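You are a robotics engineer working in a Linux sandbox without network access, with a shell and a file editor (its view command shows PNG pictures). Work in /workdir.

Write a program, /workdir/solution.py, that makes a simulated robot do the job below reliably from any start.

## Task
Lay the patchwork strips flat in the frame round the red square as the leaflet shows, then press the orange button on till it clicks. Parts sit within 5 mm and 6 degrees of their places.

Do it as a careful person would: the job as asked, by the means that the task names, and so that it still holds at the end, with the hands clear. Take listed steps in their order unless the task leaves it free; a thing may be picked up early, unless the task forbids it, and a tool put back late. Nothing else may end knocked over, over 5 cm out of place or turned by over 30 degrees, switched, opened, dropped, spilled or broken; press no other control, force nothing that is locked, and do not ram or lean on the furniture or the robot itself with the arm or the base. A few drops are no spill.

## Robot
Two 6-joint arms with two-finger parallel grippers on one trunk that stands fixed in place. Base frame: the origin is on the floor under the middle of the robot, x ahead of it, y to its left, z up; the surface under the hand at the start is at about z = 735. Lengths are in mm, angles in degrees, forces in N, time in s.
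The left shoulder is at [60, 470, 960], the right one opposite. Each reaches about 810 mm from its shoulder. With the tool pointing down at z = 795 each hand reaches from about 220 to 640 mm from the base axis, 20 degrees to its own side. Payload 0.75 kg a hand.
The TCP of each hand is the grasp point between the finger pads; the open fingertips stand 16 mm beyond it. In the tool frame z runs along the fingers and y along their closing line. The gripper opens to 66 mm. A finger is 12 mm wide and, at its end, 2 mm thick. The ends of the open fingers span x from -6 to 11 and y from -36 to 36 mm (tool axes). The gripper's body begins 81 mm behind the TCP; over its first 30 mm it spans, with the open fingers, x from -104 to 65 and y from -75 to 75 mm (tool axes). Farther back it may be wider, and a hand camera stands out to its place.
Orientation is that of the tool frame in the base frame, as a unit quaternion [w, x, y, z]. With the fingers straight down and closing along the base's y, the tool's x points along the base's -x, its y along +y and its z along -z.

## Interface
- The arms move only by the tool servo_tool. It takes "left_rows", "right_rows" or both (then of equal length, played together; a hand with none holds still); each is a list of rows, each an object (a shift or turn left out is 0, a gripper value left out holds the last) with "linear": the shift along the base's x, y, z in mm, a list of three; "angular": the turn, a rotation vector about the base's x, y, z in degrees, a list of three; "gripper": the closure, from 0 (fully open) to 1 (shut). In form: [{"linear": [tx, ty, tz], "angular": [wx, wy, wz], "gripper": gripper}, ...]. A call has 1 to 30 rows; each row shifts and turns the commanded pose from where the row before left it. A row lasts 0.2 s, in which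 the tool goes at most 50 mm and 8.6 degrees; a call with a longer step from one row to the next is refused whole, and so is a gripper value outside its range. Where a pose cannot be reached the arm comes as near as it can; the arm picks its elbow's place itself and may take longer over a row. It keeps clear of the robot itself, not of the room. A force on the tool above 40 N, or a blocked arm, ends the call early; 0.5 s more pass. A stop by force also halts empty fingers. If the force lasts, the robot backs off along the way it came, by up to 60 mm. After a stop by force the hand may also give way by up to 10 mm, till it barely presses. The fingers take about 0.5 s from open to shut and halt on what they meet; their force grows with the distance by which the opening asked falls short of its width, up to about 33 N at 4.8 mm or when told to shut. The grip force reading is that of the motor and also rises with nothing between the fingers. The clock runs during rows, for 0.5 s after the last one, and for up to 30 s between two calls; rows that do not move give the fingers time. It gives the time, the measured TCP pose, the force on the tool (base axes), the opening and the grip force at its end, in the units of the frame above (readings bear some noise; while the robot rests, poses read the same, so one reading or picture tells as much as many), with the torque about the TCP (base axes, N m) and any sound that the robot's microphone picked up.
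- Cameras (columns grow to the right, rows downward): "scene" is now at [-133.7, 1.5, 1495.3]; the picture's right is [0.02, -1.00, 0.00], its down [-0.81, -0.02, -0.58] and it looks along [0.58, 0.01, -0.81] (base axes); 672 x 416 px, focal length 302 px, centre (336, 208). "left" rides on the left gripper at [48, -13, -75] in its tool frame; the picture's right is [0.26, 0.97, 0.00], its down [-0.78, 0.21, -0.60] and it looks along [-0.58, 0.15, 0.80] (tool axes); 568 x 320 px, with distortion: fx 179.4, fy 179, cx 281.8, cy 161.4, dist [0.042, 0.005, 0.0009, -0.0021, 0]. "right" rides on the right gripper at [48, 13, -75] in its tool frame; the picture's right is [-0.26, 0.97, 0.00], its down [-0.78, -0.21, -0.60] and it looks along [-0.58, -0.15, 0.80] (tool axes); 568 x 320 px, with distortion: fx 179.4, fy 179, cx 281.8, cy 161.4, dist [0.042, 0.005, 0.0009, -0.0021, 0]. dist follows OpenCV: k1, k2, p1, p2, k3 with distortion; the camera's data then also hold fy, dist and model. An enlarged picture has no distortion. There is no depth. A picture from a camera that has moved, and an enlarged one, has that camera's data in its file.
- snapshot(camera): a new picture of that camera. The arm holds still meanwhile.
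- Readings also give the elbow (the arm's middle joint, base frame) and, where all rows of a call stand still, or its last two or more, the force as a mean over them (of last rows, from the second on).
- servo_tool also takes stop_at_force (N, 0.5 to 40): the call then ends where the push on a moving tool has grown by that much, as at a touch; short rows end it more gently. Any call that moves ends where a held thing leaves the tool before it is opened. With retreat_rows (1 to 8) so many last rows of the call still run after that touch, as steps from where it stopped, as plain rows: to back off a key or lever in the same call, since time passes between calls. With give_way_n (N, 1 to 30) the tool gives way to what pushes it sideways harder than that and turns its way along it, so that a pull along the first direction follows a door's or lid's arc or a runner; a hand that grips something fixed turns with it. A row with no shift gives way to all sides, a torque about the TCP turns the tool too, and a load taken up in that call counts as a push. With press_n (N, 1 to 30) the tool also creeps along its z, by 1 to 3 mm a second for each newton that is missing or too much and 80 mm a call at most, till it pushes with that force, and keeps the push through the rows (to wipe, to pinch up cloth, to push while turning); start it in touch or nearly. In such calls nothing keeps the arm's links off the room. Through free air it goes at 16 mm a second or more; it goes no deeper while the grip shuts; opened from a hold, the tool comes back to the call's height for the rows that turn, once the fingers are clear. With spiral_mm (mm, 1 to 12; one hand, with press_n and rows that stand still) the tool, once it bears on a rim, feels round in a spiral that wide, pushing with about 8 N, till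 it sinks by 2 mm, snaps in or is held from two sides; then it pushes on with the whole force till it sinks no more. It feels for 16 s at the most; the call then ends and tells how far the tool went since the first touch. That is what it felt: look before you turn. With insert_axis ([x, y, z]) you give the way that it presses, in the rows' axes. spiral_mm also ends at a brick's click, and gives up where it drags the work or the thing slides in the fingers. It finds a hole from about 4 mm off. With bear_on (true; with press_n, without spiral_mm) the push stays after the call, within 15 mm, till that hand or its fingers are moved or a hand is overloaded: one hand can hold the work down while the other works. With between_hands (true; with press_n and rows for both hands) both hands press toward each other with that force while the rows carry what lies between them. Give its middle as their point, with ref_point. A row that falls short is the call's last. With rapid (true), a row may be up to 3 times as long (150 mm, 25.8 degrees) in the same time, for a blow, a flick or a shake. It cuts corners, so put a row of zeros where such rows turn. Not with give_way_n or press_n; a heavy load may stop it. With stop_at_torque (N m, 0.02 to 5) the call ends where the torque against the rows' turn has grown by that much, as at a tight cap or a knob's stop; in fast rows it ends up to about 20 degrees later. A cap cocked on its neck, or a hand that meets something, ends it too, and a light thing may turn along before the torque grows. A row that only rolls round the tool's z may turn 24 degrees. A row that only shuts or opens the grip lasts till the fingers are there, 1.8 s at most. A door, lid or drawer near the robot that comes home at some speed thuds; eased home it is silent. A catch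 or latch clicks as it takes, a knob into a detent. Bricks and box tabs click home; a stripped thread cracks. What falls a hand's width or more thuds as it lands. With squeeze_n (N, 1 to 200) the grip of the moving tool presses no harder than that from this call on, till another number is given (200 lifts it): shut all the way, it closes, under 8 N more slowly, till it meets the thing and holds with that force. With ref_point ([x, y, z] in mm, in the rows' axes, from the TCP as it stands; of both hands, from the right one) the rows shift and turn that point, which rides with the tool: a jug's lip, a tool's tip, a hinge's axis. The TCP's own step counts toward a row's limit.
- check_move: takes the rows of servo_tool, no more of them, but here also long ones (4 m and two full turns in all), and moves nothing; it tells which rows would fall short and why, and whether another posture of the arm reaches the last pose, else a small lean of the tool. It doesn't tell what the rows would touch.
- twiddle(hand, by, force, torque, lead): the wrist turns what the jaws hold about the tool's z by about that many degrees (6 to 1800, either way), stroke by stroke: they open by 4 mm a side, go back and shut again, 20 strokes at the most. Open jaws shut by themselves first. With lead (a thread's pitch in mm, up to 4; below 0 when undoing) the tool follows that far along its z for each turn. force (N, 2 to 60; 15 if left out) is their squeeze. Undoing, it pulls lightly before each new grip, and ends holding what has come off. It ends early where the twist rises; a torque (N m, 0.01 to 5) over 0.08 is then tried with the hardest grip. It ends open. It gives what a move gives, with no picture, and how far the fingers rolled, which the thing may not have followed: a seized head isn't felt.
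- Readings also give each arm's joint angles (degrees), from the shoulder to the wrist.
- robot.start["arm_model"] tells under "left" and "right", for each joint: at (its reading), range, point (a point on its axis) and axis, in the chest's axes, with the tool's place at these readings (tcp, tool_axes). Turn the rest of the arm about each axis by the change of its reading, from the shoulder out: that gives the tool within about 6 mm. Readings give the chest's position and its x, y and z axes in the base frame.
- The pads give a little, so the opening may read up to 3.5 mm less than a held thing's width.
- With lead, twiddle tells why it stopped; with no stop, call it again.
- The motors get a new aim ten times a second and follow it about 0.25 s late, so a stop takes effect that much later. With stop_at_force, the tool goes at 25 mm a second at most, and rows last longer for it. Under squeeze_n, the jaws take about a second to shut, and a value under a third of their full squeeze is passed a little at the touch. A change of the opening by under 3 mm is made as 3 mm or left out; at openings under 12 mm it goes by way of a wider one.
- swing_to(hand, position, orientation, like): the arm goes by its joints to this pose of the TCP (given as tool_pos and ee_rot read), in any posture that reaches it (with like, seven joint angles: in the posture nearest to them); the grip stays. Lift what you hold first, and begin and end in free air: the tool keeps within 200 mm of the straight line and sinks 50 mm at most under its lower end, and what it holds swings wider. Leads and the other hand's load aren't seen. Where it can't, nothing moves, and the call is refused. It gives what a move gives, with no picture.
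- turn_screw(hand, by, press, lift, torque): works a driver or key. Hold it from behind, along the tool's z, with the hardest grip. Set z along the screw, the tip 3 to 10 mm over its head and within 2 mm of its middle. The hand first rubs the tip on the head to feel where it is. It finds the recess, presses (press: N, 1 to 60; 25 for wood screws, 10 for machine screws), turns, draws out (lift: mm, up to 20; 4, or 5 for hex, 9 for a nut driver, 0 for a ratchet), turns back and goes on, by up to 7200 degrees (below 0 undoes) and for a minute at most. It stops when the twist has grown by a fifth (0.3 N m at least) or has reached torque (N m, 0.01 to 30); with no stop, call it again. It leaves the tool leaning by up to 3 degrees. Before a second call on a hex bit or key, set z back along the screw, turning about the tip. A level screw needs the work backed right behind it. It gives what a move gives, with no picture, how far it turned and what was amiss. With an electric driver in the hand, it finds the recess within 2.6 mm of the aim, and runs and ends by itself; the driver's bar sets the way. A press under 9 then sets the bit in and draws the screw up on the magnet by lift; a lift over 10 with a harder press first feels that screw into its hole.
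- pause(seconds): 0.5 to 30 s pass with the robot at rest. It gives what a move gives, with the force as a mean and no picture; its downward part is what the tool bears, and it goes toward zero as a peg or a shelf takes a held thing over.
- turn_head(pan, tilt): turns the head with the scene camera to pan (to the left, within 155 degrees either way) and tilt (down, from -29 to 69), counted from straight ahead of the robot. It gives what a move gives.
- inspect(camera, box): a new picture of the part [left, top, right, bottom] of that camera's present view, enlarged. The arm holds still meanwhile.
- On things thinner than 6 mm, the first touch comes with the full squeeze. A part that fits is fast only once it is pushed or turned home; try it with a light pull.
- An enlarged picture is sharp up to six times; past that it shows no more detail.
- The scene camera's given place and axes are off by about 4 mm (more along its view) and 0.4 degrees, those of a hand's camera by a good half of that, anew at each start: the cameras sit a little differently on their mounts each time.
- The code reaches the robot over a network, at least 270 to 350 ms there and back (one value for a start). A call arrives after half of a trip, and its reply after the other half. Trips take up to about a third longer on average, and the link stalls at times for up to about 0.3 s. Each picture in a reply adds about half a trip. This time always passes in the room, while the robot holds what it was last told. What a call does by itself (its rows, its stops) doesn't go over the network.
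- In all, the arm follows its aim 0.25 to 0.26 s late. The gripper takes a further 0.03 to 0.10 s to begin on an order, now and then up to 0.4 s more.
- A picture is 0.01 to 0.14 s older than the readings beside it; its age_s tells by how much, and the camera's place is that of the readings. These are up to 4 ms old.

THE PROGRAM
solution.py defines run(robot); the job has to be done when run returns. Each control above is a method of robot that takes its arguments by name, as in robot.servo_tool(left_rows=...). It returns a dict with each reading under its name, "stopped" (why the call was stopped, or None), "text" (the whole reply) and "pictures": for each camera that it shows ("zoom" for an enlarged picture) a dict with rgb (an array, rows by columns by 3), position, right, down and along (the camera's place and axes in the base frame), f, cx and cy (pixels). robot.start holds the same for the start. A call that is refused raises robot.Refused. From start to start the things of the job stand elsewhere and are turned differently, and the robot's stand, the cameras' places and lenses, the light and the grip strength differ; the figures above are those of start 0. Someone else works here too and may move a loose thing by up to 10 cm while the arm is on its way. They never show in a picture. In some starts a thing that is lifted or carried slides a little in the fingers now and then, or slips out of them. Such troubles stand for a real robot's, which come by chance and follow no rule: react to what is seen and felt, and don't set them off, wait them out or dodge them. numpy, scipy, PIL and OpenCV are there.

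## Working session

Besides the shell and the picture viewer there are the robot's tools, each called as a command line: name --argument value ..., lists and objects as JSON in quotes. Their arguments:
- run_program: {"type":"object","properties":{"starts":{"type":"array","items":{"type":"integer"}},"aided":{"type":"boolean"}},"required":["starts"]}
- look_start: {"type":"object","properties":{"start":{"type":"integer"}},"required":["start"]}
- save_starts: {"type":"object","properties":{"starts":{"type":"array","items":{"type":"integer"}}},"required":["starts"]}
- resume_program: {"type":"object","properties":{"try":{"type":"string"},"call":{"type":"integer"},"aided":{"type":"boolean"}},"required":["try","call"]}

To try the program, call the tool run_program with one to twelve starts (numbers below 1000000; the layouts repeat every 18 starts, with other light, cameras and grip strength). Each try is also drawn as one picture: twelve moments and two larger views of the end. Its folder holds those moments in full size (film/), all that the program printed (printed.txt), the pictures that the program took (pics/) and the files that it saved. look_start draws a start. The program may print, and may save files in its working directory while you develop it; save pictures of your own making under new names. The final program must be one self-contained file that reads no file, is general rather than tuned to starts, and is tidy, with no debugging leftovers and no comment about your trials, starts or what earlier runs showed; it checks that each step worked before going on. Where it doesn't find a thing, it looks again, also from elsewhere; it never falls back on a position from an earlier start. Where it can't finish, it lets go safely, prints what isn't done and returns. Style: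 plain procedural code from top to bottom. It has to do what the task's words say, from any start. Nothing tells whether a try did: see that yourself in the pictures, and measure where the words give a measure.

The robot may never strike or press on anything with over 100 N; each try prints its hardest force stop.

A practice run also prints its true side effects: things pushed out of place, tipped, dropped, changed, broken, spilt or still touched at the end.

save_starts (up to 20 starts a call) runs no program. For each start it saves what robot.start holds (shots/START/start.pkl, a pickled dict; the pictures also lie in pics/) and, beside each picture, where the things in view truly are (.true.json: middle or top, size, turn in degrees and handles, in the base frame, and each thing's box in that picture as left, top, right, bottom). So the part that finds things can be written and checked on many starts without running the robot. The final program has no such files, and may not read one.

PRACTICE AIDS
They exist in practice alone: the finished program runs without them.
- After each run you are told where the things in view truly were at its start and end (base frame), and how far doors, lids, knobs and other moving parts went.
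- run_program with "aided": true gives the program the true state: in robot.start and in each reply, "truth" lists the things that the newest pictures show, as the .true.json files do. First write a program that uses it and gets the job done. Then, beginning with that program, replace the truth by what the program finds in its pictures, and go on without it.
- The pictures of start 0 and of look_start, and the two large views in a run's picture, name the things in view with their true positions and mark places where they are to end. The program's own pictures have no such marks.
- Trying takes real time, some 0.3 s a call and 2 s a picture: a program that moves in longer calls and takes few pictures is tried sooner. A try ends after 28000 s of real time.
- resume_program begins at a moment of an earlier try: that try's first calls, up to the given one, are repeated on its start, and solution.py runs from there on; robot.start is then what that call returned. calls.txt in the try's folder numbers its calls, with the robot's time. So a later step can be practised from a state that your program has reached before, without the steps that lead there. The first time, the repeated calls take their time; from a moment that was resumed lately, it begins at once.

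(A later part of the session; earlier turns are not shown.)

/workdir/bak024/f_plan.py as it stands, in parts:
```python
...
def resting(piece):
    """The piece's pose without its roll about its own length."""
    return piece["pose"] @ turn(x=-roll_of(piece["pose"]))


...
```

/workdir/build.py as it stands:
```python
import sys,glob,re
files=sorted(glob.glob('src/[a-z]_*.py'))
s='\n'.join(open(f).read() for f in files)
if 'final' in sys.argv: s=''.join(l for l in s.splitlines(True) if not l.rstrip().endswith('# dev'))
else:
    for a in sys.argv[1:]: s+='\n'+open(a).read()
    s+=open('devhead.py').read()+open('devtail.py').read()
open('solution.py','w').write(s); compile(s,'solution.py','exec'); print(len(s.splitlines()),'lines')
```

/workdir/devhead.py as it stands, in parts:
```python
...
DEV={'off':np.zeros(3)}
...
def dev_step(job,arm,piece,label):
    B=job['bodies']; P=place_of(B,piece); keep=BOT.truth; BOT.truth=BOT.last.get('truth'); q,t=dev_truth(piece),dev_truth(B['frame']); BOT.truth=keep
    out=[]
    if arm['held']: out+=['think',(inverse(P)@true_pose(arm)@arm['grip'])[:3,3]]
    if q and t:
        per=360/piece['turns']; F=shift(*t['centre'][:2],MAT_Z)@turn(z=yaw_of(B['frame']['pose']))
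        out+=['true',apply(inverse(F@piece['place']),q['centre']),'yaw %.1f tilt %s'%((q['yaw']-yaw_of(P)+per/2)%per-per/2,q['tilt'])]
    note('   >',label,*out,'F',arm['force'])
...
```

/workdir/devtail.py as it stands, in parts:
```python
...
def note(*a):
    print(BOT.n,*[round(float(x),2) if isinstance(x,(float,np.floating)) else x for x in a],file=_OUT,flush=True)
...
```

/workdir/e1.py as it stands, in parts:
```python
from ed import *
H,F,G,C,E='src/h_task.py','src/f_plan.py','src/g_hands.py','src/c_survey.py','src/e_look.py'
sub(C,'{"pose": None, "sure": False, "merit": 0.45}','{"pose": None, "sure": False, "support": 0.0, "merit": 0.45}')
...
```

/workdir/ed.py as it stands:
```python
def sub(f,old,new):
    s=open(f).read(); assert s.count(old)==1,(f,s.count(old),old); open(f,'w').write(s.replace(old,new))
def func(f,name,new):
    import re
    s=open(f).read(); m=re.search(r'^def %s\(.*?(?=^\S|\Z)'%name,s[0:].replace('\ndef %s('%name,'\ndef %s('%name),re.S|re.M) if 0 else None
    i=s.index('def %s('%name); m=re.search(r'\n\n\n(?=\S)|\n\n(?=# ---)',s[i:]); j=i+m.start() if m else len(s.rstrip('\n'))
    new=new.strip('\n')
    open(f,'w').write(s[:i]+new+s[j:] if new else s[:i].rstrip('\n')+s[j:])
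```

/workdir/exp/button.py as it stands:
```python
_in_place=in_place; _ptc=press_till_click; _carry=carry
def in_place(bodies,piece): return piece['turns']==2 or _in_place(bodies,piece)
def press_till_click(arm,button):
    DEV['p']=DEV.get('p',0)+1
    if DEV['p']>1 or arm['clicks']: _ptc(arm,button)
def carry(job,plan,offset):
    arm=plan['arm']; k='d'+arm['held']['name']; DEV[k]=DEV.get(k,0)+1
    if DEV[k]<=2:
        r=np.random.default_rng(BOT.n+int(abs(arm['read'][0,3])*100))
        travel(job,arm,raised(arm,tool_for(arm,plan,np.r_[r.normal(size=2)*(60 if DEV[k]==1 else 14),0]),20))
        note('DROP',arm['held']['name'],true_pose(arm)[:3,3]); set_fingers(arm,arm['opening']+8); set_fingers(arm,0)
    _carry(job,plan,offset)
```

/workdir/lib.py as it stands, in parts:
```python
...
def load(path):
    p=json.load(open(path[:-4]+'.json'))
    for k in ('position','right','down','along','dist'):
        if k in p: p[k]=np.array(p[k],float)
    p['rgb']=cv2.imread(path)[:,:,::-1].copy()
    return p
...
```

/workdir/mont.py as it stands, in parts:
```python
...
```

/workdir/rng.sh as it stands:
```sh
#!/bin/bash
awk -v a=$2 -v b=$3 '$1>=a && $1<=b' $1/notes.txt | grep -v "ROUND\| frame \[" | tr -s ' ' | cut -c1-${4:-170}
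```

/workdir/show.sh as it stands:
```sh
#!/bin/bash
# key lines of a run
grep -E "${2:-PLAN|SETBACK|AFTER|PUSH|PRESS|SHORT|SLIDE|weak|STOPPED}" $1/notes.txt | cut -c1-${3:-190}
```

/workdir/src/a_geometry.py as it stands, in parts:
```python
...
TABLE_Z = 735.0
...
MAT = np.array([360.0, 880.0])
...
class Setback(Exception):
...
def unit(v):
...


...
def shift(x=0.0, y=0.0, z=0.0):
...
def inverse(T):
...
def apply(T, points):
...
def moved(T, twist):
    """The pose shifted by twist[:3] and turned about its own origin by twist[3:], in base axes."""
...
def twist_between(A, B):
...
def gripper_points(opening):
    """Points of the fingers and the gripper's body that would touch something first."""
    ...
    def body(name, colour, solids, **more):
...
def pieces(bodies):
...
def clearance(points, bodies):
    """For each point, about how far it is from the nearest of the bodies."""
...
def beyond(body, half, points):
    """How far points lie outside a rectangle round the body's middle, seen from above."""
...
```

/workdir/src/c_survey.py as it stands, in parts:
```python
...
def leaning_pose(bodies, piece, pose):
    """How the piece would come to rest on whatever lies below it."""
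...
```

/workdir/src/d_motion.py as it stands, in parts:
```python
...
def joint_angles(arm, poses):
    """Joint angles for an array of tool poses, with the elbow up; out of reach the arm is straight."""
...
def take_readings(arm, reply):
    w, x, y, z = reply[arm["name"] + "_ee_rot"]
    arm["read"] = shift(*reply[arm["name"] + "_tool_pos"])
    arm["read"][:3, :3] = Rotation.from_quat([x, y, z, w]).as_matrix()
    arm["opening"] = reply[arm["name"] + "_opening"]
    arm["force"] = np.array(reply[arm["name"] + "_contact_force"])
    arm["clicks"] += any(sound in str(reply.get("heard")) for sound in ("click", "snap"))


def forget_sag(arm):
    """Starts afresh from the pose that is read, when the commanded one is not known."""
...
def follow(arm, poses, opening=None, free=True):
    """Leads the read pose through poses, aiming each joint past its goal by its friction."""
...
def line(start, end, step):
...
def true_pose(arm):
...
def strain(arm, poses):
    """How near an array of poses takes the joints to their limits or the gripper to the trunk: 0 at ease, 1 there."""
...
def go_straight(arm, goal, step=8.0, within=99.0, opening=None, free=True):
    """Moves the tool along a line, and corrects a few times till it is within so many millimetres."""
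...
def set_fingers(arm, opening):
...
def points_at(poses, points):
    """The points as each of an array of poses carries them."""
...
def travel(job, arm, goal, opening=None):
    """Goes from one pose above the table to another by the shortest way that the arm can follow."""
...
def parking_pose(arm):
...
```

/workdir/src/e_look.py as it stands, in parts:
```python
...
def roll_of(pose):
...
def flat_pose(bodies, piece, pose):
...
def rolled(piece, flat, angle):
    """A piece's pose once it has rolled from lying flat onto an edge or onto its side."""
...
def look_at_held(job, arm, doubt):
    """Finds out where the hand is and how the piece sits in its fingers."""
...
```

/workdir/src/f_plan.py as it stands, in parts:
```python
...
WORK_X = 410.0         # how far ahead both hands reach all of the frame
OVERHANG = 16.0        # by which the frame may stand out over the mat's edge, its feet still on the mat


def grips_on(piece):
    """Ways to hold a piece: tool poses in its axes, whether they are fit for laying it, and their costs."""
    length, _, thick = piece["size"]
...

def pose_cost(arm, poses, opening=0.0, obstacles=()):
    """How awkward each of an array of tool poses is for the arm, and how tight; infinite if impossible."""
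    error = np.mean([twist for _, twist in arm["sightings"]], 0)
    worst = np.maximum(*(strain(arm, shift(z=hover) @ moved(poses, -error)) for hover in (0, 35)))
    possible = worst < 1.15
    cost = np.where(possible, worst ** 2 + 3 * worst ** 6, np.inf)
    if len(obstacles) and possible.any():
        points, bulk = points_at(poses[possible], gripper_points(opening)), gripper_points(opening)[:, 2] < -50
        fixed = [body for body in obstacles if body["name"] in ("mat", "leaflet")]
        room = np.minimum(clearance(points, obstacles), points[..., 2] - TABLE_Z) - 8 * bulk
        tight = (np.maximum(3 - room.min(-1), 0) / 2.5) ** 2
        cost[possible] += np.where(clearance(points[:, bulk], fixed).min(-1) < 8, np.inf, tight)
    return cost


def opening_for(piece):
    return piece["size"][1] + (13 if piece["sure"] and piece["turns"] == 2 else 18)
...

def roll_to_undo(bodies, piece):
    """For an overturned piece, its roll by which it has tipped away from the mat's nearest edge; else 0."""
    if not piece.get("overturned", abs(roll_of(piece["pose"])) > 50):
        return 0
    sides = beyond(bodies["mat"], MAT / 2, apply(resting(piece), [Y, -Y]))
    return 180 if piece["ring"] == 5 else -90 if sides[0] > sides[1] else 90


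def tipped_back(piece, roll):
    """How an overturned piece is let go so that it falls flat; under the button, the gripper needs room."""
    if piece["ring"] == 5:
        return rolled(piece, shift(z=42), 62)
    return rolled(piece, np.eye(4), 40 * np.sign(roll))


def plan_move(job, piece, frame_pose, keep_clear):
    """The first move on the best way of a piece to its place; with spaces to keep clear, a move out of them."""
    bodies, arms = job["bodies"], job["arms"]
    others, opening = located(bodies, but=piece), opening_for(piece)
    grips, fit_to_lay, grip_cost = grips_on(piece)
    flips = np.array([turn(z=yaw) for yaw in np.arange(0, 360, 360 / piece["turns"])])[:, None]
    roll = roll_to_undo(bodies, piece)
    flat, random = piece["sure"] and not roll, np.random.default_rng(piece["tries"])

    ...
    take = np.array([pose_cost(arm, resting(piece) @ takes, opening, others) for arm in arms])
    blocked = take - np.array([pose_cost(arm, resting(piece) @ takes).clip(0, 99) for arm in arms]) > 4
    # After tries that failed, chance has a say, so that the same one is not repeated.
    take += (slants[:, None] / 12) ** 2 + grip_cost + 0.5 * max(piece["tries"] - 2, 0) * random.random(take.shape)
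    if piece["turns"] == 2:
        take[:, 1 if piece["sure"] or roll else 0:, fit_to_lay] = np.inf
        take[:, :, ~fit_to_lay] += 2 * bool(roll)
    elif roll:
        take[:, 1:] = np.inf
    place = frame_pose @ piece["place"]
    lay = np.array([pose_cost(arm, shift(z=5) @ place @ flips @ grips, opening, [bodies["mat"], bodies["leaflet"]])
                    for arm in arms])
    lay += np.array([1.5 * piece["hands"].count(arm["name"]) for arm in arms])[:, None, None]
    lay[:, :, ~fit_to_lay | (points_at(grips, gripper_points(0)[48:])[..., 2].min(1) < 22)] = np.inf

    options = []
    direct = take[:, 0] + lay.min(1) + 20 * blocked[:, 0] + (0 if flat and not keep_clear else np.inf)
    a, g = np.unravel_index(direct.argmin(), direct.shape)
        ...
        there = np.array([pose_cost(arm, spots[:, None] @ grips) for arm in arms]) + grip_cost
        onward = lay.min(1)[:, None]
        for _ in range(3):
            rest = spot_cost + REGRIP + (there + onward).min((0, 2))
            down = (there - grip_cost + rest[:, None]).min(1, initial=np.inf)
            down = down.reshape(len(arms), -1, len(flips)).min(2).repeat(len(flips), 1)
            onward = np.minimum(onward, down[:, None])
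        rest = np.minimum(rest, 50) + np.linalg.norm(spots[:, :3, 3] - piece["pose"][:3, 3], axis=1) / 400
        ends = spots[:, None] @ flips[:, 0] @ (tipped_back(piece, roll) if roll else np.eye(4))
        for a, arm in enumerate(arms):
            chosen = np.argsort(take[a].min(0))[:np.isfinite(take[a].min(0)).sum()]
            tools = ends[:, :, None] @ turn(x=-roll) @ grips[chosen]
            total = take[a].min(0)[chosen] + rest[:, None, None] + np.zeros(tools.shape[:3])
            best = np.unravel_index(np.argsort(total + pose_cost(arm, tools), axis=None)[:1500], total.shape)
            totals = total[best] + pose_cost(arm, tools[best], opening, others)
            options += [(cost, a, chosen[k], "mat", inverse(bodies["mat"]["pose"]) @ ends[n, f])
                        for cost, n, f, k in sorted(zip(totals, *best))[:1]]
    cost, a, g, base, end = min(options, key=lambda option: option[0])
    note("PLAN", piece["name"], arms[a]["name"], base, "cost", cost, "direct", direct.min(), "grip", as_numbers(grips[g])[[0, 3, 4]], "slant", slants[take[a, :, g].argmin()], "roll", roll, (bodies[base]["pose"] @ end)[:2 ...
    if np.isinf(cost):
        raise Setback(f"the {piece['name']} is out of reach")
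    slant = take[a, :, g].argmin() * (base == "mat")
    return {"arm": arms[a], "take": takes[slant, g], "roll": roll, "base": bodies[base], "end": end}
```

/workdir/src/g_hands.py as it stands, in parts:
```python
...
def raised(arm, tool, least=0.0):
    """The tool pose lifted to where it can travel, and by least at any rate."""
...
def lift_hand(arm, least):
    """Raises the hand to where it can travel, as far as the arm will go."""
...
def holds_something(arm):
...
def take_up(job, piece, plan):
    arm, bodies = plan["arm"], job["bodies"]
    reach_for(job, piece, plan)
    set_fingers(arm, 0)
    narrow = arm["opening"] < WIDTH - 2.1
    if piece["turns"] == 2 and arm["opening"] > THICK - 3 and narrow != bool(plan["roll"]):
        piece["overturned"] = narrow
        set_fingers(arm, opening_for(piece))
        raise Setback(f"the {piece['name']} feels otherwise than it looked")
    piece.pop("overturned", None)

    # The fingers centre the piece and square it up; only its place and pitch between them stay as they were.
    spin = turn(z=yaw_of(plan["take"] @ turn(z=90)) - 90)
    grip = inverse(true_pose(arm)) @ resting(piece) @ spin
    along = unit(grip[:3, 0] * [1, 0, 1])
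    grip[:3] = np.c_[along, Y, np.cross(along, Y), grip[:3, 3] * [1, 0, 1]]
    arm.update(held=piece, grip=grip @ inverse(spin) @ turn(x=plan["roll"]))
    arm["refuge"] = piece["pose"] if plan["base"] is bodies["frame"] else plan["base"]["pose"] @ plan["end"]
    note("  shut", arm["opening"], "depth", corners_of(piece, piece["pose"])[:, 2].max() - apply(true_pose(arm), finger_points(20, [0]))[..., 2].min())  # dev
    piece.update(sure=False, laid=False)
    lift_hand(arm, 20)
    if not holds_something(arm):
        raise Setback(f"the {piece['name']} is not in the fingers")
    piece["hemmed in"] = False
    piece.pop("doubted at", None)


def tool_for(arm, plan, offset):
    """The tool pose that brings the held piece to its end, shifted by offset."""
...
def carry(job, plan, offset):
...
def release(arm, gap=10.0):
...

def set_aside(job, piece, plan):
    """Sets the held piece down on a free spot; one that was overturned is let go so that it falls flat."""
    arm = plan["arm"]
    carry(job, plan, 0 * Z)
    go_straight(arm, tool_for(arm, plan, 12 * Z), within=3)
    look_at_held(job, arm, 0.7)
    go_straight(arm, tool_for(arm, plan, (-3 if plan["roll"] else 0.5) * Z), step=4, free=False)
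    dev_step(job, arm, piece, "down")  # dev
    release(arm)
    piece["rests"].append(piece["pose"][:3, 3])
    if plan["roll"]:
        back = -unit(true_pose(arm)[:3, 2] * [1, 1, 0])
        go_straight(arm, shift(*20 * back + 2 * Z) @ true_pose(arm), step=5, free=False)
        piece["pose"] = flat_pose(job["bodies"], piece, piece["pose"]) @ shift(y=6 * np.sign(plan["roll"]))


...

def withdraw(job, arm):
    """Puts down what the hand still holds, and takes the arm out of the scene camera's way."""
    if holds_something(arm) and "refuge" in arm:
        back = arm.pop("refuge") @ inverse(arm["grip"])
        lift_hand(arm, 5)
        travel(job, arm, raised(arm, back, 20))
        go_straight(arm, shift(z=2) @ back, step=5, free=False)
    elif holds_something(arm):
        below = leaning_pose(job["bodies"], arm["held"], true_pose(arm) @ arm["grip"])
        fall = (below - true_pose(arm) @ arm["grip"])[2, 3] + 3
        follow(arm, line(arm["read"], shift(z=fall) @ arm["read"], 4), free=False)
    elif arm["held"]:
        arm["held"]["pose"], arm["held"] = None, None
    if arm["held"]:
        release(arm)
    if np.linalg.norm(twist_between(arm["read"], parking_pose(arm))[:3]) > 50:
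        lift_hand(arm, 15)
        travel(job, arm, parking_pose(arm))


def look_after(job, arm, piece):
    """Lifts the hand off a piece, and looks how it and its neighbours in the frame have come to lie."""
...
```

```bash
cd /workdir && head -5 exp/button.py > exp/button2.py && echo "MOST_TRIES=9" >> exp/button2.py && python3 build.py exp/button2.py; sed -n '52,57p' runs/033_start3/calls.txt; sed -n '183,187p' runs/033_start2/calls.txt
```

```text
2128 lines
52 105.2 s servo_tool
53 105.6 s inspect
54 106.1 s inspect
55 108.1 s inspect
56 113.5 s servo_tool
57 113.9 s snapshot
183 387.1 s servo_tool
184 389.2 s servo_tool
185 394.3 s servo_tool
186 394.6 s inspect
187 395.1 s inspect
```

resume_program --try "033_start8" --call 149 --aided true

```text
start 8: the program ran to its end; ended at 826 s after 263 calls; force stops 0; side effects: none; picture: runs/034_start8/film.png
truly, at the start (base frame, mm): patchwork frame middle [512.0, -20.0, 755.0], turned -90.0 degrees; red centre square middle [349.0, -39.0, 749.0], turned -84.0 degrees; yellow patchwork strip middle [481.0, 150.0, 749.0], turned -93.0 degrees; pink patchwork strip middle [299.0, -207.0, 749.0], turned 105.0 degrees; teal patchwork strip middle [443.0, 416.0, 749.0], turned -110.0 degrees; blue patchwork strip middle [609.0, 171.0, 749.0], turned -87.0 degrees; cream patchwork strip middle [387.0, -445.0, 749.0], turned -77.0 degrees; yellow patchwork strip middle [349.0, 431.0, 748.0], turned 95.0 degrees; green patchwork strip middle [571.0, -446.0, 749.0], turned -69.0 degrees; purple patchwork strip middle [487.0, -203.0, 749.0], turned 43.0 degrees; pink patchwork strip middle [336.0, 149.0, 749.0], turned -106.0 degrees; white patchwork strip middle [361.0, -241.0, 749.0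], turned -89.0 degrees; blue patchwork strip middle [610.0, 345.0, 749.0], turned 67.0 degrees; teal patchwork strip middle [547.0, 211.0, 749.0], turned -90.0 degrees; yellow patchwork strip middle [333.0, -447.0, 749.0], turned -84.0 degrees; cream patchwork strip middle [487.0, 294.0, 749.0], turned -89.0 degrees
truly, at the end (base frame, mm): patchwork frame middle [512.0, -20.0, 755.0], turned -90.0 degrees; red centre square middle [512.0, -20.0, 756.0], turned 179.0 degrees; yellow patchwork strip middle [481.0, 150.0, 749.0], turned -93.0 degrees; pink patchwork strip middle [299.0, -207.0, 749.0], turned 105.0 degrees; teal patchwork strip middle [443.0, 416.0, 749.0], turned -110.0 degrees; blue patchwork strip middle [609.0, 171.0, 749.0], turned -87.0 degrees; cream patchwork strip middle [387.0, -445.0, 749.0], turned -77.0 degrees; yellow patchwork strip middle [349.0, 431.0, 748.0], turned 95.0 degrees; green patchwork strip middle [571.0, -446.0, 749.0], turned -69.0 degrees; purple patchwork strip middle [487.0, -203.0, 749.0], turned 43.0 degrees; pink patchwork strip middle [336.0, 149.0, 749.0], turned -106.0 degrees; white patchwork strip middle [361.0, -241.0, 749.0], turned -89.0 degrees; blue patchwork strip middle [610.0, 345.0, 749.0], turned 67.0 degrees; teal patchwork strip middle [547.0, 211.0, 749.0], turned -90.0 degrees; yellow patchwork strip middle [333.0, -447.0, 749.0], turned -84.0 degrees; cream patchwork strip middle [487.0, 294.0, 749.0], turned -89.0 degrees
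Looking again: the orange button lies otherwise than it seemed
Looking again: out of reach
Looking again: out of reach
Looking again: the orange button is not where it should be
Looking again: the orange button is not where it should be
Looking again: the hand does not get where it should
Looking again: the hand does not get where it should
Looking again: the orange button is not where it should be
Looking again: the hand does not get where it should
Looking again: the hand does not get where it should
Not done. Not in place: orange button
calls 263 real 564 cpu 101
```

resume_program --try "033_start3" --call 55 --aided true

```text
start 3: the program ran to its end; ended at 436 s after 162 calls; force stops 0; side effects: none; picture: runs/035_start3/film.png
truly, at the start (base frame, mm): patchwork frame middle [510.0, -10.0, 755.0], turned -90.0 degrees; red centre square middle [343.0, -70.0, 749.0], turned -78.0 degrees; yellow patchwork strip middle [420.0, 203.0, 749.0], turned 0.0 degrees; pink patchwork strip middle [501.0, -317.0, 749.0], turned 164.0 degrees; teal patchwork strip middle [301.0, 387.0, 749.0], turned -104.0 degrees; blue patchwork strip middle [620.0, 155.0, 749.0], turned -135.0 degrees; cream patchwork strip middle [337.0, -471.0, 747.0], turned 63.0 degrees; yellow patchwork strip middle [440.0, 440.0, 748.0], turned -102.0 degrees; green patchwork strip middle [397.0, -412.0, 749.0], turned 93.0 degrees; purple patchwork strip middle [495.0, -203.0, 749.0], turned -93.0 degrees; pink patchwork strip middle [344.0, 149.0, 749.0], turned 102.0 degrees; white patchwork strip middle [341.0, -206.0, 749.0], turned -58.0 degrees; blue patchwork strip middle [612.0, 324.0, 749.0], turned -90.0 degrees; teal patchwork strip middle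 [546.0, 220.0, 749.0], turned -90.0 degrees; yellow patchwork strip middle [359.0, -322.0, 749.0], turned -180.0 degrees; cream patchwork strip middle [487.0, 304.0, 749.0], turned -89.0 degrees
truly, at the end (base frame, mm): patchwork frame middle [501.0, -13.0, 755.0], turned -90.0 degrees; red centre square middle [501.0, -13.0, 756.0], turned 90.0 degrees; yellow patchwork strip middle [420.0, 203.0, 749.0], turned 0.0 degrees; pink patchwork strip middle [501.0, -317.0, 749.0], turned 164.0 degrees; teal patchwork strip middle [301.0, 387.0, 749.0], turned -104.0 degrees; blue patchwork strip middle [620.0, 155.0, 749.0], turned -135.0 degrees; cream patchwork strip middle [337.0, -471.0, 747.0], turned 63.0 degrees; yellow patchwork strip middle [440.0, 440.0, 748.0], turned -102.0 degrees; green patchwork strip middle [397.0, -412.0, 749.0], turned 93.0 degrees; purple patchwork strip middle [495.0, -203.0, 749.0], turned -93.0 degrees; pink patchwork strip middle [344.0, 149.0, 749.0], turned 102.0 degrees; white patchwork strip middle [341.0, -206.0, 749.0], turned -58.0 degrees; blue patchwork strip middle [612.0, 324.0, 749.0], turned -90.0 degrees; teal patchwork strip middle [546.0, 220.0, 749.0], turned -90.0 degrees; yellow patchwork strip middle [359.0, -322.0, 749.0], turned -180.0 degrees; cream patchwork strip middle [487.0, 304.0, 749.0], turned -89.0 degrees
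Looking again: the red square lies otherwise than it seemed
Done: the strips lie in the frame and the button has clicked on.
calls 162 real 301 cpu 49
```

```bash
cd /workdir && ./show.sh runs/035_start3 "found (red|or)|PLAN|shut|SETB|AFTER|PRESS|STAND|down" 170; echo; ./show.sh runs/034_start8 "found or|PLAN|shut|SETB|AFTER|PRESS|STAND|down|SHORT|travel [0-9]+ [1-9]" 150 | head -40
```

```text
11   found red square [504.9 -41.3 768. ] False 0.88 [0.1 1.  1.1] ERR [ 4.9 -5.3  0. ] yaw 5.3 tilt 90/90
35 PLAN red square left mat cost 10.91 direct inf grip [ -0. -90.  35.] slant 0 roll 90 [337.6 -55.6]
38 SETBACK the red square lies otherwise than it seemed
43 PLAN red square right mat cost 6.1 direct inf grip [ 0. 90. 21.] slant 0 roll -90 [ 573.3 -189.2]
53   shut 38.6 depth 22.68
62    > down think [  65.4 -172.1    2.3] true [  62.7 -172.1    3. ] yaw 0.9 tilt 41 F [-5.6 -4.4 -1.4]
68 AFTER red square False True 0.88
73 PLAN red square right frame cost 1.9 direct 1.9 grip [ -0. -90.  28.] slant 0 roll 0 [507.5 -17.3]
81   shut 38.4 depth 11.93
103 AFTER red square True [-0.  -0.2  0.5  0. ] 0.86
106 PLAN orange button right frame cost 1.44 direct 1.44 grip [ -0. -90.  21.] slant 0 roll 0 [507.3 -17.5]
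115   shut 23.3 depth 9.93
136 AFTER orange button True [ 0.2 -0.1  0.1  0. ] 0.73
139 STAND right [506.  -17.6 797.8  45.1 -24.    0. ] 1.08
152 PRESS 14 1 [499.4  -9.2 796.1]
159 AFTER orange button True [-0.2 -0.5  0.5  0. ] 0.79

35 PLAN orange button right mat cost 5.57 direct inf grip [ -6.1 180.   14. ] slant 8 roll 0 [356.5  -9.8]
38 SETBACK the orange button lies otherwise than it seemed
43 PLAN orange button right mat cost 208.8 direct inf grip [  -8.6 -150.    35. ] slant 0 roll 180 [368.1 -99.7]
54   shut 24.0 depth 11.09
55     travel 18 1.0
58 SETBACK out of reach
59     travel 1 1.0
60 SHORT ["arm can: row 1 (row 1: the arm would meet the robot's body; short by 13.0 mm and 2.0 degrees)"]
60 SETBACK out of reach
61 SHORT ["arm can: row 1 (row 1: the arm would meet the robot's body; short by 11.0 mm and 1.0 degrees)"]
63     travel 25 2.38
64 SHORT ['arm can: row 8 (row 8: joint 6 at its end (1 is at the shoulder); short by 7.0 mm and 3.0 degrees)']
67   found orange button [379.4 -77.6 748. ] False 0.58 [0.8] 
67 STAND left [516.9 -19.5 771.5 -44.7 -36.    0. ] 2.42
85 AFTER red square True [-0.1  0.2  0.7  0. ] 0.75
86 SHORT ['arm can: row 2 (row 2: joint 6 at its end (1 is at the shoulder); short by 9.0 mm and 1.0 degrees)']
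87 SHORT ['arm can: row 1 (row 1: joint 6 at its end (1 is at the shoulder); short by 29.0 mm and 4.0 degrees)']
90 PLAN orange button right mat cost 4.68 direct inf grip [ -4. 150.   7.] slant 0 roll 0 [354.9 -50.5]
90     travel 43 2.85
91 SHORT ['arm can: row 6 (row 6: joint 4 at its end (1 is at the shoulder); short by 32.0 mm and 3.0 degrees)']
93 SETBACK the orange button is not where it should be
95 SHORT ['arm can: row 1 (row 1: joint 4 at its end (1 is at the shoulder); short by 20.0 mm and 3.0 degrees)']
98   found orange button [379.2 -77.5 748. ] False 0.61 [0.7] 
98 PLAN orange button right mat cost 4.66 direct inf grip [ -4.6 180.    7. ] slant 0 roll 0 [352.8 -73.1]
99 SHORT ['arm can: row 1 (row 1: joint 4 at its end (1 is at the shoulder); short by 31.0 mm and 6.0 degrees)']
101 SETBACK the orange button is not where it should be
103 SHORT ['arm can: row 17 (row 17: joint 4, 6 at its end (1 is at the shoulder); short by 22.0 mm and 2.0 degrees)']
106   found orange button [379.3 -77.6 748. ] False 0.61 [0.5] 
106 PLAN orange button right mat cost 4.81 direct inf grip [ -4.6 180.    7. ] slant 0 roll 0 [356.1 -65.3]
107 SHORT ['arm can: row 1 (row 1: joint 4, 6 at its end (1 is at the shoulder); short by 18.0 mm and 7.0 degrees)']
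110 SHORT ['arm can: row 18 (row 18: joint 4 at its end (1 is at the shoulder); short by 9.0 mm and 4.0 degrees)']
111 SHORT ['arm can: row 9 (row 9: joint 4 at its end (1 is at the shoulder); short by 8.0 mm and 4.0 degrees)']
112 SHORT ['arm can: row 6 (row 6: joint 4 at its end (1 is at the shoulder); short by 9.0 mm and 4.0 degrees)']
113 SHORT ['arm can: row 5 (row 5: joint 4 at its end (1 is at the shoulder); short by 8.0 mm and 4.0 degrees)']
114 SHORT ['arm can: row 5 (row 5: joint 4 at its end (1 is at the shoulder); short by 9.0 mm and 4.0 degrees)']
115 SHORT ['arm can: row 4 (row 4: joint 4 at its end (1 is at the shoulder); short by 8.0 mm and 4.0 degrees)']
116 SHORT ['arm can: row 4 (row 4: joint 4 at its end (1 is at the shoulder); short by 8.0 mm and 4.0 degrees)']
116 SETBACK the hand does not get where it should
118 SHORT ['arm can: row 11 (row 11: joint 4 at its end (1 is at the shoulder); short by 12.0 mm and 4.0 degrees)']
121 PLAN orange button right frame cost 2.06 direct 2.06 grip [ -7.5 180.   21. ] slant 0 roll 0 [517.1 -19.5]
```

```bash
cd /workdir && grep -h SHORT runs/02[67]_*/notes.txt runs/03[02]_*/notes.txt | sed -E 's/.*row [0-9]+: //; s/; short.*//' | sort | uniq -c; grep -hE "travel [0-9]+ [1-9]" runs/02[67]_*/notes.txt runs/03[02]_*/notes.txt | awk '{print int($4)}' | sort -n | uniq -c; python3 - <<'E'
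import pickle,glob,numpy as np
L=pickle.load(open('runs/034_start8/log.pkl','rb'))
for e in L:
    if e['n'] in (54,55,63,64,86,95,103) : print(e['n'],e['out'].get('right_joint angles'))
lo=[]
for r in glob.glob('runs/02[67]_*')+glob.glob('runs/03[02]_*'):
    J=np.array([e['out'][h+'_joint angles'] for e in pickle.load(open(r+'/log.pkl','rb')) for h in('left','right') if h+'_joint angles' in e['out']])
    lo.append([J[:,5].min(),abs(J[:,4]).max(),abs(J[:,6]).max()])
print(np.min(lo,0),np.max(lo,0))
E
```

```text
      1 511 SHORT []
      1 631 SHORT []
      2 joint 2 at its end (1 is at the shoulder)
     10 joint 6 at its end (1 is at the shoulder)
      1 1
54 [51.8, 46.9, 0.0, 82.6, -34.4, 21.3, -131.4]
55 [51.9, 42.6, 0.0, 82.4, -28.8, 25.1, -137.5]
63 [76.6, 42.9, 0.0, 109.9, -105.3, 89.2, -157.6]
64 [63.2, 11.9, 0.0, 118.2, -97.2, 40.7, -175.0]
86 [63.0, 10.0, 0.0, 118.0, -96.7, 40.4, -175.5]
95 [30.8, 0.3, 0.0, 123.1, -172.4, 4.4, -120.3]
103 [0.4, -26.5, 0.0, 113.7, -173.9, -89.9, -175.0]
[ 16.2  31.8 141.8] [ 36.9  96.1 175.2]
```

```bash
cd /workdir && python3 - <<'E'
from ed import *
sub('src/d_motion.py','''    arm["opening"] = reply[arm["name"] + "_opening"]
''','''    arm["opening"], arm["joints"] = reply[arm["name"] + "_opening"], reply[arm["name"] + "_joint angles"]
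''')
s=open('src/d_motion.py').read()+'''

def unwind(arm):
    """Swings a parked arm into its usual posture, should its wrist have wound up or flipped over."""
    pose = parking_pose(arm)
    usual = np.insert(joint_angles(arm, pose), 2, 0)
    if abs(arm["joints"] - usual).max() > 40:
        note("UNWIND", arm["joints"])  # dev
        take_readings(arm, arm["robot"].swing_to(hand=arm["name"], position=pose[:3, 3].tolist(),
                                                 orientation=[0, 0, 1, 0], like=usual.tolist()))
        forget_sag(arm)
'''
open('src/d_motion.py','w').write(s)
sub('src/g_hands.py','''        travel(job, arm, parking_pose(arm))

''','''        travel(job, arm, parking_pose(arm))
    unwind(arm)

''')
func('src/f_plan.py','roll_to_undo','''def roll_to_undo(bodies, piece):
    """The roll of an overturned piece, else 0; cloth counts as tipped away from the mat's nearest edge."""
    roll = roll_of(piece["pose"])
    if piece["ring"] == 5:
        return 90 * np.sign(roll) if abs(roll) > 50 else 180 * piece.get("overturned", False)
    sides = beyond(bodies["mat"], MAT / 2, apply(resting(piece), [Y, -Y]))
    return piece.get("overturned", abs(roll) > 50) * (-90 if sides[0] > sides[1] else 90)
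''')
s=open('src/f_plan.py').read()
a=s.index('def tipped_back'); b=s.index('def plan_move'); s=s[:a]+s[b:]
s=s.replace('''        ends = spots[:, None] @ flips[:, 0] @ (tipped_back(piece, roll) if roll else np.eye(4))
''','''        ends = spots[:, None] @ flips[:, 0] @ rolled(piece, np.eye(4), LET_GO_AT[roll])
''').replace('''        take[:, 1:] = np.inf
''','''        take[:, 1:] = take[:, :, abs(grips[:, 0, 1] * grips[:, 1, 1]) > 0.1] = np.inf
''').replace('''its feet still on the mat
''','''its feet still on the mat

# From one roll to the next: a piece on its side is let go where it falls flat, an upside-down button on its rim.
LET_GO_AT = {0: 0, 90: 40, -90: -40, 180: 90}
''')
open('src/f_plan.py','w').write(s)
func('src/g_hands.py','set_aside','''def set_aside(job, piece, plan):
    """Sets the held piece down on a free spot; from under one that is to fall flat, the fingers draw back."""
    arm, to_fall = plan["arm"], abs(plan["roll"]) == 90
    carry(job, plan, 0 * Z)
    go_straight(arm, tool_for(arm, plan, 12 * Z), within=3)
    look_at_held(job, arm, 0.7)
    go_straight(arm, tool_for(arm, plan, (-3 if to_fall else 0.5) * Z), step=4, free=False)
    dev_step(job, arm, piece, "down")  # dev
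    release(arm)
    piece["rests"].append(piece["pose"][:3, 3])
    if to_fall:
        back = -unit(true_pose(arm)[:3, 2] * [1, 1, 0])
        go_straight(arm, shift(*20 * back + 2 * Z) @ true_pose(arm), step=5, free=False)
        piece["pose"] = flat_pose(job["bodies"], piece, piece["pose"]) @ shift(y=6 * np.sign(plan["roll"]))
''')
E
python3 build.py exp/button2.py; wc -l runs/034_start8/calls.txt; sed -n '250,253p' runs/034_start8/calls.txt
```

```text
2137 lines
412 runs/034_start8/calls.txt
250 529.2 s inspect
251 531.7 s servo_tool
252 536.3 s servo_tool
253 536.6 s inspect
```

resume_program --try "033_start8" --call 149 --aided true

```text
start 8: the program ran to its end; ended at 481 s after 75 calls; force stops 15, the hardest at 44 N; side effects: lc button is still touched; lc strip is still touched; picture: runs/036_start8/film.png
truly, at the start (base frame, mm): patchwork frame middle [512.0, -20.0, 755.0], turned -90.0 degrees; red centre square middle [349.0, -39.0, 749.0], turned -84.0 degrees; yellow patchwork strip middle [481.0, 150.0, 749.0], turned -93.0 degrees; pink patchwork strip middle [299.0, -207.0, 749.0], turned 105.0 degrees; teal patchwork strip middle [443.0, 416.0, 749.0], turned -110.0 degrees; blue patchwork strip middle [609.0, 171.0, 749.0], turned -87.0 degrees; cream patchwork strip middle [387.0, -445.0, 749.0], turned -77.0 degrees; yellow patchwork strip middle [349.0, 431.0, 748.0], turned 95.0 degrees; green patchwork strip middle [571.0, -446.0, 749.0], turned -69.0 degrees; purple patchwork strip middle [487.0, -203.0, 749.0], turned 43.0 degrees; pink patchwork strip middle [336.0, 149.0, 749.0], turned -106.0 degrees; white patchwork strip middle [361.0, -241.0, 749.0], turned -89.0 degrees; blue patchwork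 strip middle [610.0, 345.0, 749.0], turned 67.0 degrees; teal patchwork strip middle [547.0, 211.0, 749.0], turned -90.0 degrees; yellow patchwork strip middle [333.0, -447.0, 749.0], turned -84.0 degrees; cream patchwork strip middle [487.0, 294.0, 749.0], turned -89.0 degrees
truly, at the end (base frame, mm): patchwork frame middle [512.0, -19.0, 755.0], turned -90.0 degrees; red centre square middle [512.0, -19.0, 756.0], turned -179.0 degrees; yellow patchwork strip middle [481.0, 150.0, 749.0], turned -93.0 degrees; pink patchwork strip middle [299.0, -207.0, 749.0], turned 105.0 degrees; teal patchwork strip middle [443.0, 416.0, 749.0], turned -110.0 degrees; blue patchwork strip middle [609.0, 171.0, 749.0], turned -87.0 degrees; cream patchwork strip middle [401.0, -452.0, 762.0], turned -69.0 degrees; yellow patchwork strip middle [350.0, 431.0, 748.0], turned 96.0 degrees; green patchwork strip middle [571.0, -446.0, 749.0], turned -69.0 degrees; purple patchwork strip middle [487.0, -203.0, 749.0], turned 43.0 degrees; pink patchwork strip middle [336.0, 149.0, 749.0], turned -106.0 degrees; white patchwork strip middle [361.0, -241.0, 749.0], turned -89.0 degrees; blue patchwork strip middle [610.0, 345.0, 749.0], turned 67.0 degrees; teal patchwork strip middle [547.0, 211.0, 749.0], turned -90.0 degrees; yellow patchwork strip middle [333.0, -447.0, 749.0], turned -84.0 degrees; cream patchwork strip middle [487.0, 294.0, 749.0], turned -89.0 degrees
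 the tool passed its limit at 43 N (the readings are from after the stop); the commanded pose is now the measured one
Looking again: stopped in row 5 (right hand): the force on the tool passed its limit at 40 N (the readings are from after the stop); the commanded pose is now the measured one
Looking again: stopped in row 5 (right hand): the force on the tool passed its limit at 41 N (the readings are from after the stop); the commanded pose is now the measured one
Looking again: stopped in row 5 (right hand): the force on the tool passed its limit at 40 N (the readings are from after the stop); the commanded pose is now the measured one
Looking again: stopped in row 6 (right hand): the force on the tool passed its limit at 40 N (the readings are from after the stop); the commanded pose is now the measured one
Looking again: stopped in row 6 (right hand): the force on the tool passed its limit at 40 N (the readings are from after the stop); the commanded pose is now the measured one
Looking again: stopped in row 6 (right hand): the force on the tool passed its limit at 41 N (the readings are from after the stop); the commanded pose is now the measured one
Looking again: stopped in row 6 (right hand): the force on the tool passed its limit at 40 N (the readings are from after the stop); the commanded pose is now the measured one
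Looking again: stopped in row 6 (right hand): the force on the tool passed its limit at 41 N (the readings are from after the stop); the commanded pose is now the measured one
Looking again: stopped in row 6 (right hand): the force on the tool passed its limit at 40 N (the readings are from after the stop); the commanded pose is now the measured one
Looking again: stopped in row 6 (right hand): the force on the tool passed its limit at 40 N (the readings are from after the stop); the commanded pose is now the measured one
Looking again: stopped in row 6 (right hand): the force on the tool passed its limit at 40 N (the readings are from after the stop); the commanded pose is now the measured one
Looking again: stopped in row 6 (right hand): the force on the tool passed its limit at 40 N (the readings are from after the stop); the commanded pose is now the measured one
The right arm could not withdraw: stopped in row 7 (right hand): the force on the tool passed its limit at 40 N (the readings are from after the stop); the commanded pose is now the measured one
Not done. Not in place: red square, orange button
calls 75 real 140 cpu 31
```

```bash
cd /workdir && ./rng.sh runs/036_start8 43 63 170; ls runs/036_start8/film | tail -3; python3 - <<'E'
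import pickle
for e in pickle.load(open('runs/036_start8/log.pkl','rb')):
    if 52<e['n']<64 and 'right_tool_pos' in e['out']: print(e['n'],e['out']['right_tool_pos'],e['out'].get('right_joint angles'),e['out']['right_contact_force'])
E
python3 mont.py pics/m.png 2 0.9 $(ls runs/036_start8/film/* | tail -2)
```

```text
43 PLAN orange button right mat cost 735.7 direct inf grip [ -6.1 180. 14. ] slant 0 roll 180 [ 478.7 -407. ]
43 travel 25 0.0
46 look [-0.5 -0. -0.5 -0. 0. 0.2] marks 0.72/69 fing 0.32/17 piece 0.83/18 0.00/0 g 1 [0.83, 0.83] [-0.1 -0.3 0. 0. 0. 0.2] 
47 miss [-1.6 -0.2 -5.5 -0.4 0.2 -0.1] -1.6
48 miss [ 0.3 0.9 -2.1 0.1 -0.1 0.1] -1.4
50 look [-0.1 -0.4 0. 0. -0.1 -0. ] marks 0.70/76 fing 0.47/4 piece 0.85/18 0.00/0 g 1 [0.88, 0.85] [-0.3 0. 0. 0.1 0. 0. ] 
51 miss [-2.5 -1.9 -1.7 0. 0. -0.2] -0.8
52 miss [-0.9 0.1 0.3 0.2 0. 0.3] -1.3
53 shut 23.7 depth 10.11
54 travel 35 0.0
58 look [ 1.6 -7.1 3.8 -0.6 -0.9 -0.5] marks 0.82/64 fing 0.70/24 piece 0.94/13 0.78/8 g 0 [0.88, 0.88] [-0.4 0.6 -0.3 -0. 0. -0.1] 
59 STOPPED stopped in row 10 (right hand): the force on the tool passed its limit at 44 N (the readings are from after the stop); the commanded pose is now the measured o
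59 SHORT []
59 SETBACK stopped in row 10 (right hand): the force on the tool passed its limit at 44 N (the readings are from after the stop); the commanded pose is now the measured o
60 travel 1 0.0
62 STOPPED stopped in row 11 (right hand): the force on the tool passed its limit at 43 N (the readings are from after the stop); the commanded pose is now the measured o
62 SHORT []
62 SETBACK stopped in row 11 (right hand): the force on the tool passed its limit at 43 N (the readings are from after the stop); the commanded pose is now the measured o
63 STOPPED stopped in row 5 (right hand): the force on the tool passed its limit at 40 N (the readings are from after the stop); the commanded pose is now the measured on
63 SHORT []
63 SETBACK stopped in row 5 (right hand): the force on the tool passed its limit at 40 N (the readings are from after the stop); the commanded pose is now the measured on
09_464s.png
10_464s.png
11_481s.png
53 [466.2, -22.9, 770.1] [51.7, 59.3, 0.0, 50.0, -13.7, 62.3, -124.6] [1.6, 2.6, -0.6]
54 [467.1, -21.2, 805.8] [51.7, 56.7, 0.0, 48.0, -13.0, 66.8, -126.0] [-3.7, -4.8, -1.4]
55 [466.6, -411.2, 863.2] [-19.2, 36.3, 0.0, 109.2, 73.2, 81.8, -52.3] [7.8, -2.4, -6.9]
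56 [467.3, -409.7, 872.0] [-17.0, 34.0, 0.0, 134.1, 116.7, 81.7, -79.3] [1.0, -1.4, -3.3]
59 [470.9, -416.7, 829.5] [-17.8, 45.6, 0.0, 129.7, 118.2, 88.1, -85.0] [-1.3, -3.3, 2.3]
60 [471.4, -416.2, 854.7] [-17.6, 39.8, 0.0, 132.0, 118.2, 85.9, -82.2] [1.5, -1.4, -4.3]
61 [465.0, -411.0, 857.4] [-17.1, 38.8, 0.0, 133.5, 118.2, 85.9, -84.1] [2.0, -0.7, -3.3]
62 [466.8, -417.7, 832.4] [-18.0, 45.8, 0.0, 130.5, 118.4, 89.8, -86.6] [-0.3, -2.5, 5.5]
63 [467.5, -420.2, 833.8] [-18.5, 46.6, 0.0, 129.9, 118.1, 91.3, -85.3] [-2.4, -1.8, 8.5]
```

View /workdir/pics/m.png

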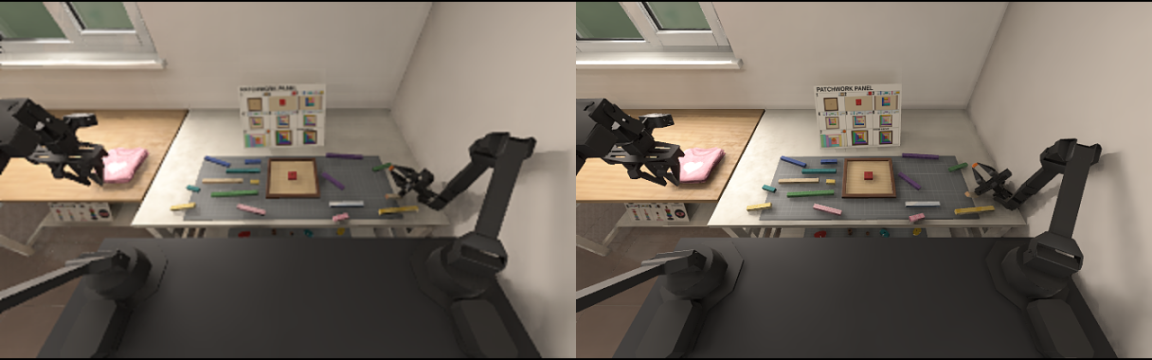

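```bash
cd /workdir && grep -h PLAN runs/02[67]_*/notes.txt runs/03[02]_*/notes.txt | sed -E 's/.* cost ([-0-9.]+) .*/\1/' | sort -n | tail -25 | tr '\n' ' '; echo; grep -h STAND runs/02[67]_*/notes.txt runs/03[02]_*/notes.txt | awk '{print $NF}' | sort -n | tail -12 | tr '\n' ' '
python3 - <<'E'
from ed import *
func('src/f_plan.py','pose_cost','''def pose_cost(arm, poses, opening=0.0, obstacles=()):
    """How awkward each of an array of tool poses is for the arm, and how tight; infinite if impossible."""
    error, gripper = np.mean([twist for _, twist in arm["sightings"]], 0), gripper_points(opening)
    bulk = gripper[:, 2] < -50
    worst = np.maximum(*(strain(arm, shift(z=hover) @ moved(poses, -error)) for hover in (0, 35)))
    lowest = poses[..., 2, 3] + np.tensordot(poses[..., 2, :3], gripper[bulk].T, 1).min(-1)
    possible = (worst < 1.15) & (lowest > TABLE_Z + 8)
    cost = np.where(possible, worst ** 2 + 3 * worst ** 6, np.inf)
    if len(obstacles) and possible.any():
        points = points_at(poses[possible], gripper)
        fixed = [body for body in obstacles if body["name"] in ("mat", "leaflet")]
        room = np.minimum(clearance(points, obstacles), points[..., 2] - TABLE_Z) - 8 * bulk
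        tight = (np.maximum(3 - room.min(-1), 0) / 2.5) ** 2
        cost[possible] += np.where(clearance(points[:, bulk], fixed).min(-1) < 8, np.inf, tight)
    return cost
''')
func('src/g_hands.py','withdraw','''def withdraw(job, arm):
    """Puts down what the hand still holds, and takes the arm out of the scene camera's way."""
    ways_out = arm["ways out"] if holds_something(arm) else {}
    if "refuge" in ways_out:
        back = ways_out.pop("refuge") @ inverse(arm["grip"])
        lift_hand(arm, 5)
        travel(job, arm, raised(arm, back, 20))
        go_straight(arm, shift(z=2) @ back, step=5, free=False)
    elif ways_out.pop("straight down", False):
        below = leaning_pose(job["bodies"], arm["held"], true_pose(arm) @ arm["grip"])
        fall = (below - true_pose(arm) @ arm["grip"])[2, 3] + 3
        follow(arm, line(arm["read"], shift(z=fall) @ arm["read"], 4), free=False)
    if holds_something(arm):
        release(arm)
    elif arm["held"]:
        arm["held"]["pose"], arm["held"] = None, None
    if np.linalg.norm(twist_between(arm["read"], parking_pose(arm))[:3]) > 50:
        lift_hand(arm, 15)
        travel(job, arm, parking_pose(arm))
    unwind(arm)
''')
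sub('src/g_hands.py','''    arm["refuge"] = piece["pose"] if plan["base"] is bodies["frame"] else plan["base"]["pose"] @ plan["end"]
''','''    refuge = piece["pose"] if plan["base"] is bodies["frame"] else plan["base"]["pose"] @ plan["end"]
    arm["ways out"] = {"refuge": refuge, "straight down": True}
''')
E
python3 build.py exp/button2.py
```

```text
13.32 13.38 13.48 13.48 13.51 13.96 14.55 14.56 14.64 15.12 15.23 15.42 15.61 16.73 16.81 16.85 17.13 17.29 17.46 18.07 18.86 19.4 20.91 22.44 25.48 
1.36 1.62 1.82 1.83 1.94 2.08 2.1 2.12 2.28 3.66 7.75 8.43 2141 lines
```

```bash
cd /workdir && python3 - <<'E'
from ed import *
func('src/g_hands.py','withdraw','''def put_down(job, arm):
    """Sets the held piece on a safe spot; if that has failed, right below the hand; if that too, just lets go."""
    arm["put-downs"] += 1
    if arm["put-downs"] == 1:
        back = arm["refuge"] @ inverse(arm["grip"])
        lift_hand(arm, 5)
        travel(job, arm, raised(arm, back, 20))
        go_straight(arm, shift(z=2) @ back, step=5, free=False)
    elif arm["put-downs"] == 2:
        below = leaning_pose(job["bodies"], arm["held"], true_pose(arm) @ arm["grip"])
        fall = (below - true_pose(arm) @ arm["grip"])[2, 3] + 3
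        follow(arm, line(arm["read"], shift(z=fall) @ arm["read"], 4), free=False)
    release(arm)


def withdraw(job, arm):
    """Puts down what the hand still holds, and takes the arm out of the scene camera's way."""
    if holds_something(arm):
        put_down(job, arm)
    elif arm["held"]:
        arm["held"]["pose"], arm["held"] = None, None
    if np.linalg.norm(twist_between(arm["read"], parking_pose(arm))[:3]) > 50:
        lift_hand(arm, 15)
        travel(job, arm, parking_pose(arm))
    unwind(arm)
''')
sub('src/g_hands.py','''    refuge = piece["pose"] if''','''    arm["refuge"] = piece["pose"] if''')
sub('src/g_hands.py','''    arm["ways out"] = {"refuge": refuge, "straight down": True}
''','''    arm["put-downs"] = 0
''')
sub('src/f_plan.py','''    if np.isinf(cost):
        raise''','''    if cost > 100:
        raise''')
E
cat > exp/flip.py <<'E'
_carry=carry
def carry(job,plan,offset):
    arm=plan['arm']; b=arm['held']
    if b['ring']==5 and plan['roll']: DEV['seen']=1
    if b['ring']==5 and not DEV.get('seen') and DEV.get('d',0)<4 and plan['base'] is job['bodies']['frame']:
        DEV['d']=DEV.get('d',0)+1; b['tries']=0
        t=raised(arm,tool_for(arm,plan,np.r_[30,arm['side']*(104,108,120,112)[DEV['d']-1],0]),22)
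        travel(job,arm,t); look_at_held(job,arm,2.0); go_straight(arm,t,within=2.5)
        note('DROP',true_pose(arm)[:3,3]); set_fingers(arm,arm['opening']+8); set_fingers(arm,0)
    _carry(job,plan,offset)
E
python3 build.py exp/flip.py; grep "PLAN orange" runs/032_start{53,71}/notes.txt | cut -c1-120; sed -n '722,732p' runs/032_start53/calls.txt | tr '\n' ' '
```

```text
2150 lines
runs/032_start53/notes.txt:33 PLAN orange button left mat cost 3.46 direct inf grip [4.6 0.  7. ] slant 0 roll 0 [349.7 
runs/032_start53/notes.txt:722 PLAN orange button left frame cost 0.18 direct 0.18 grip [ 6.1  0.  14. ] slant 0 roll 0 
runs/032_start71/notes.txt:33 PLAN orange button left mat cost 3.52 direct inf grip [4.6 0.  7. ] slant 0 roll 0 [347.2 
runs/032_start71/notes.txt:733 PLAN orange button left frame cost 0.24 direct 0.24 grip [ 6.1  0.  14. ] slant 0 roll 0 
722 1496.0 s inspect 723 1505.0 s servo_tool 724 1505.3 s snapshot 725 1506.0 s inspect 726 1508.8 s servo_tool 727 1509.2 s snapshot 728 1509.8 s inspect 729 1512.8 s servo_tool 730 1515.0 s servo_tool 731 1516.7 s servo_tool 732 1519.3 s servo_tool 
```

```bash
cd /workdir && cat >> exp/flip.py <<'E'
_mb=make_bodies
def make_bodies():
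    B=_mb()
    for p in pieces(B)[:-1]: p['laid']=True
    return B
MOST_TRIES=10
E
python3 build.py exp/flip.py
```

```text
2156 lines
```

resume_program --try "032_start53" --call 719 --aided true

```text
start 53: the program ran to its end; ended at 2482 s after 488 calls; force stops 0; side effects: none; picture: runs/037_start53/film.png
truly, at the start (base frame, mm): patchwork frame middle [510.0, -10.0, 755.0], turned -90.0 degrees; red centre square middle [407.0, -189.0, 749.0], turned -91.0 degrees; yellow patchwork strip middle [334.0, 369.0, 749.0], turned 54.0 degrees; pink patchwork strip middle [280.0, -148.0, 745.0], turned -89.0 degrees; teal patchwork strip middle [548.0, 364.0, 749.0], turned -92.0 degrees; blue patchwork strip middle [654.0, 222.0, 749.0], turned -97.0 degrees; cream patchwork strip middle [607.0, -409.0, 749.0], turned 72.0 degrees; yellow patchwork strip middle [441.0, 448.0, 743.0], turned -178.0 degrees; green patchwork strip middle [385.0, -361.0, 749.0], turned -85.0 degrees; purple patchwork strip middle [513.0, -220.0, 749.0], turned -88.0 degrees; pink patchwork strip middle [325.0, 263.0, 749.0], turned -93.0 degrees; white patchwork strip middle [316.0, -293.0, 749.0], turned -88.0 degrees; blue patchwork strip middle [612.0, 324.0, 749.0], turned -90.0 degrees; teal patchwork strip middle [546.0, 220.0, 749.0], turned -90.0 degrees; yellow patchwork strip middle [434.0, -334.0, 749.0], turned -89.0 degrees; cream patchwork strip middle [487.0, 304.0, 749.0], turned -89.0 degrees
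truly, at the end (base frame, mm): patchwork frame middle [411.0, -11.0, 755.0], turned -90.0 degrees; red centre square middle [411.0, -12.0, 756.0], turned 179.0 degrees; yellow patchwork strip middle [441.0, -12.0, 756.0], turned 89.0 degrees; pink patchwork strip middle [421.0, -42.0, 756.0], turned 180.0 degrees; teal patchwork strip middle [381.0, -22.0, 756.0], turned -90.0 degrees; blue patchwork strip middle [411.0, 19.0, 756.0], turned 180.0 degrees; cream patchwork strip middle [460.0, -12.0, 756.0], turned 90.0 degrees; yellow patchwork strip middle [421.0, -61.0, 756.0], turned 0.0 degrees; green patchwork strip middle [361.0, -21.0, 756.0], turned 90.0 degrees; purple patchwork strip middle [411.0, 38.0, 756.0], turned 180.0 degrees; pink patchwork strip middle [481.0, -12.0, 756.0], turned 90.0 degrees; white patchwork strip middle [421.0, -81.0, 756.0], turned 0.0 degrees; blue patchwork strip middle [341.0, -21.0, 756.0], turned -90.0 degrees; teal patchwork strip middle [412.0, 58.0, 756.0], turned 0.0 degrees; yellow patchwork strip middle [501.0, -12.0, 756.0], turned 90.0 degrees; cream patchwork strip middle [422.0, -101.0, 756.0], turned 0.0 degrees
Looking again: the orange button slipped out
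Looking again: the orange button lies otherwise than it seemed
Looking again: the orange button does not go onto the pin
Looking again: the orange button lies otherwise than it seemed
Looking again: the orange button does not go onto the pin
Looking again: the orange button lies otherwise than it seemed
Not done. Not in place: orange button
calls 488 real 1597 cpu 106
```

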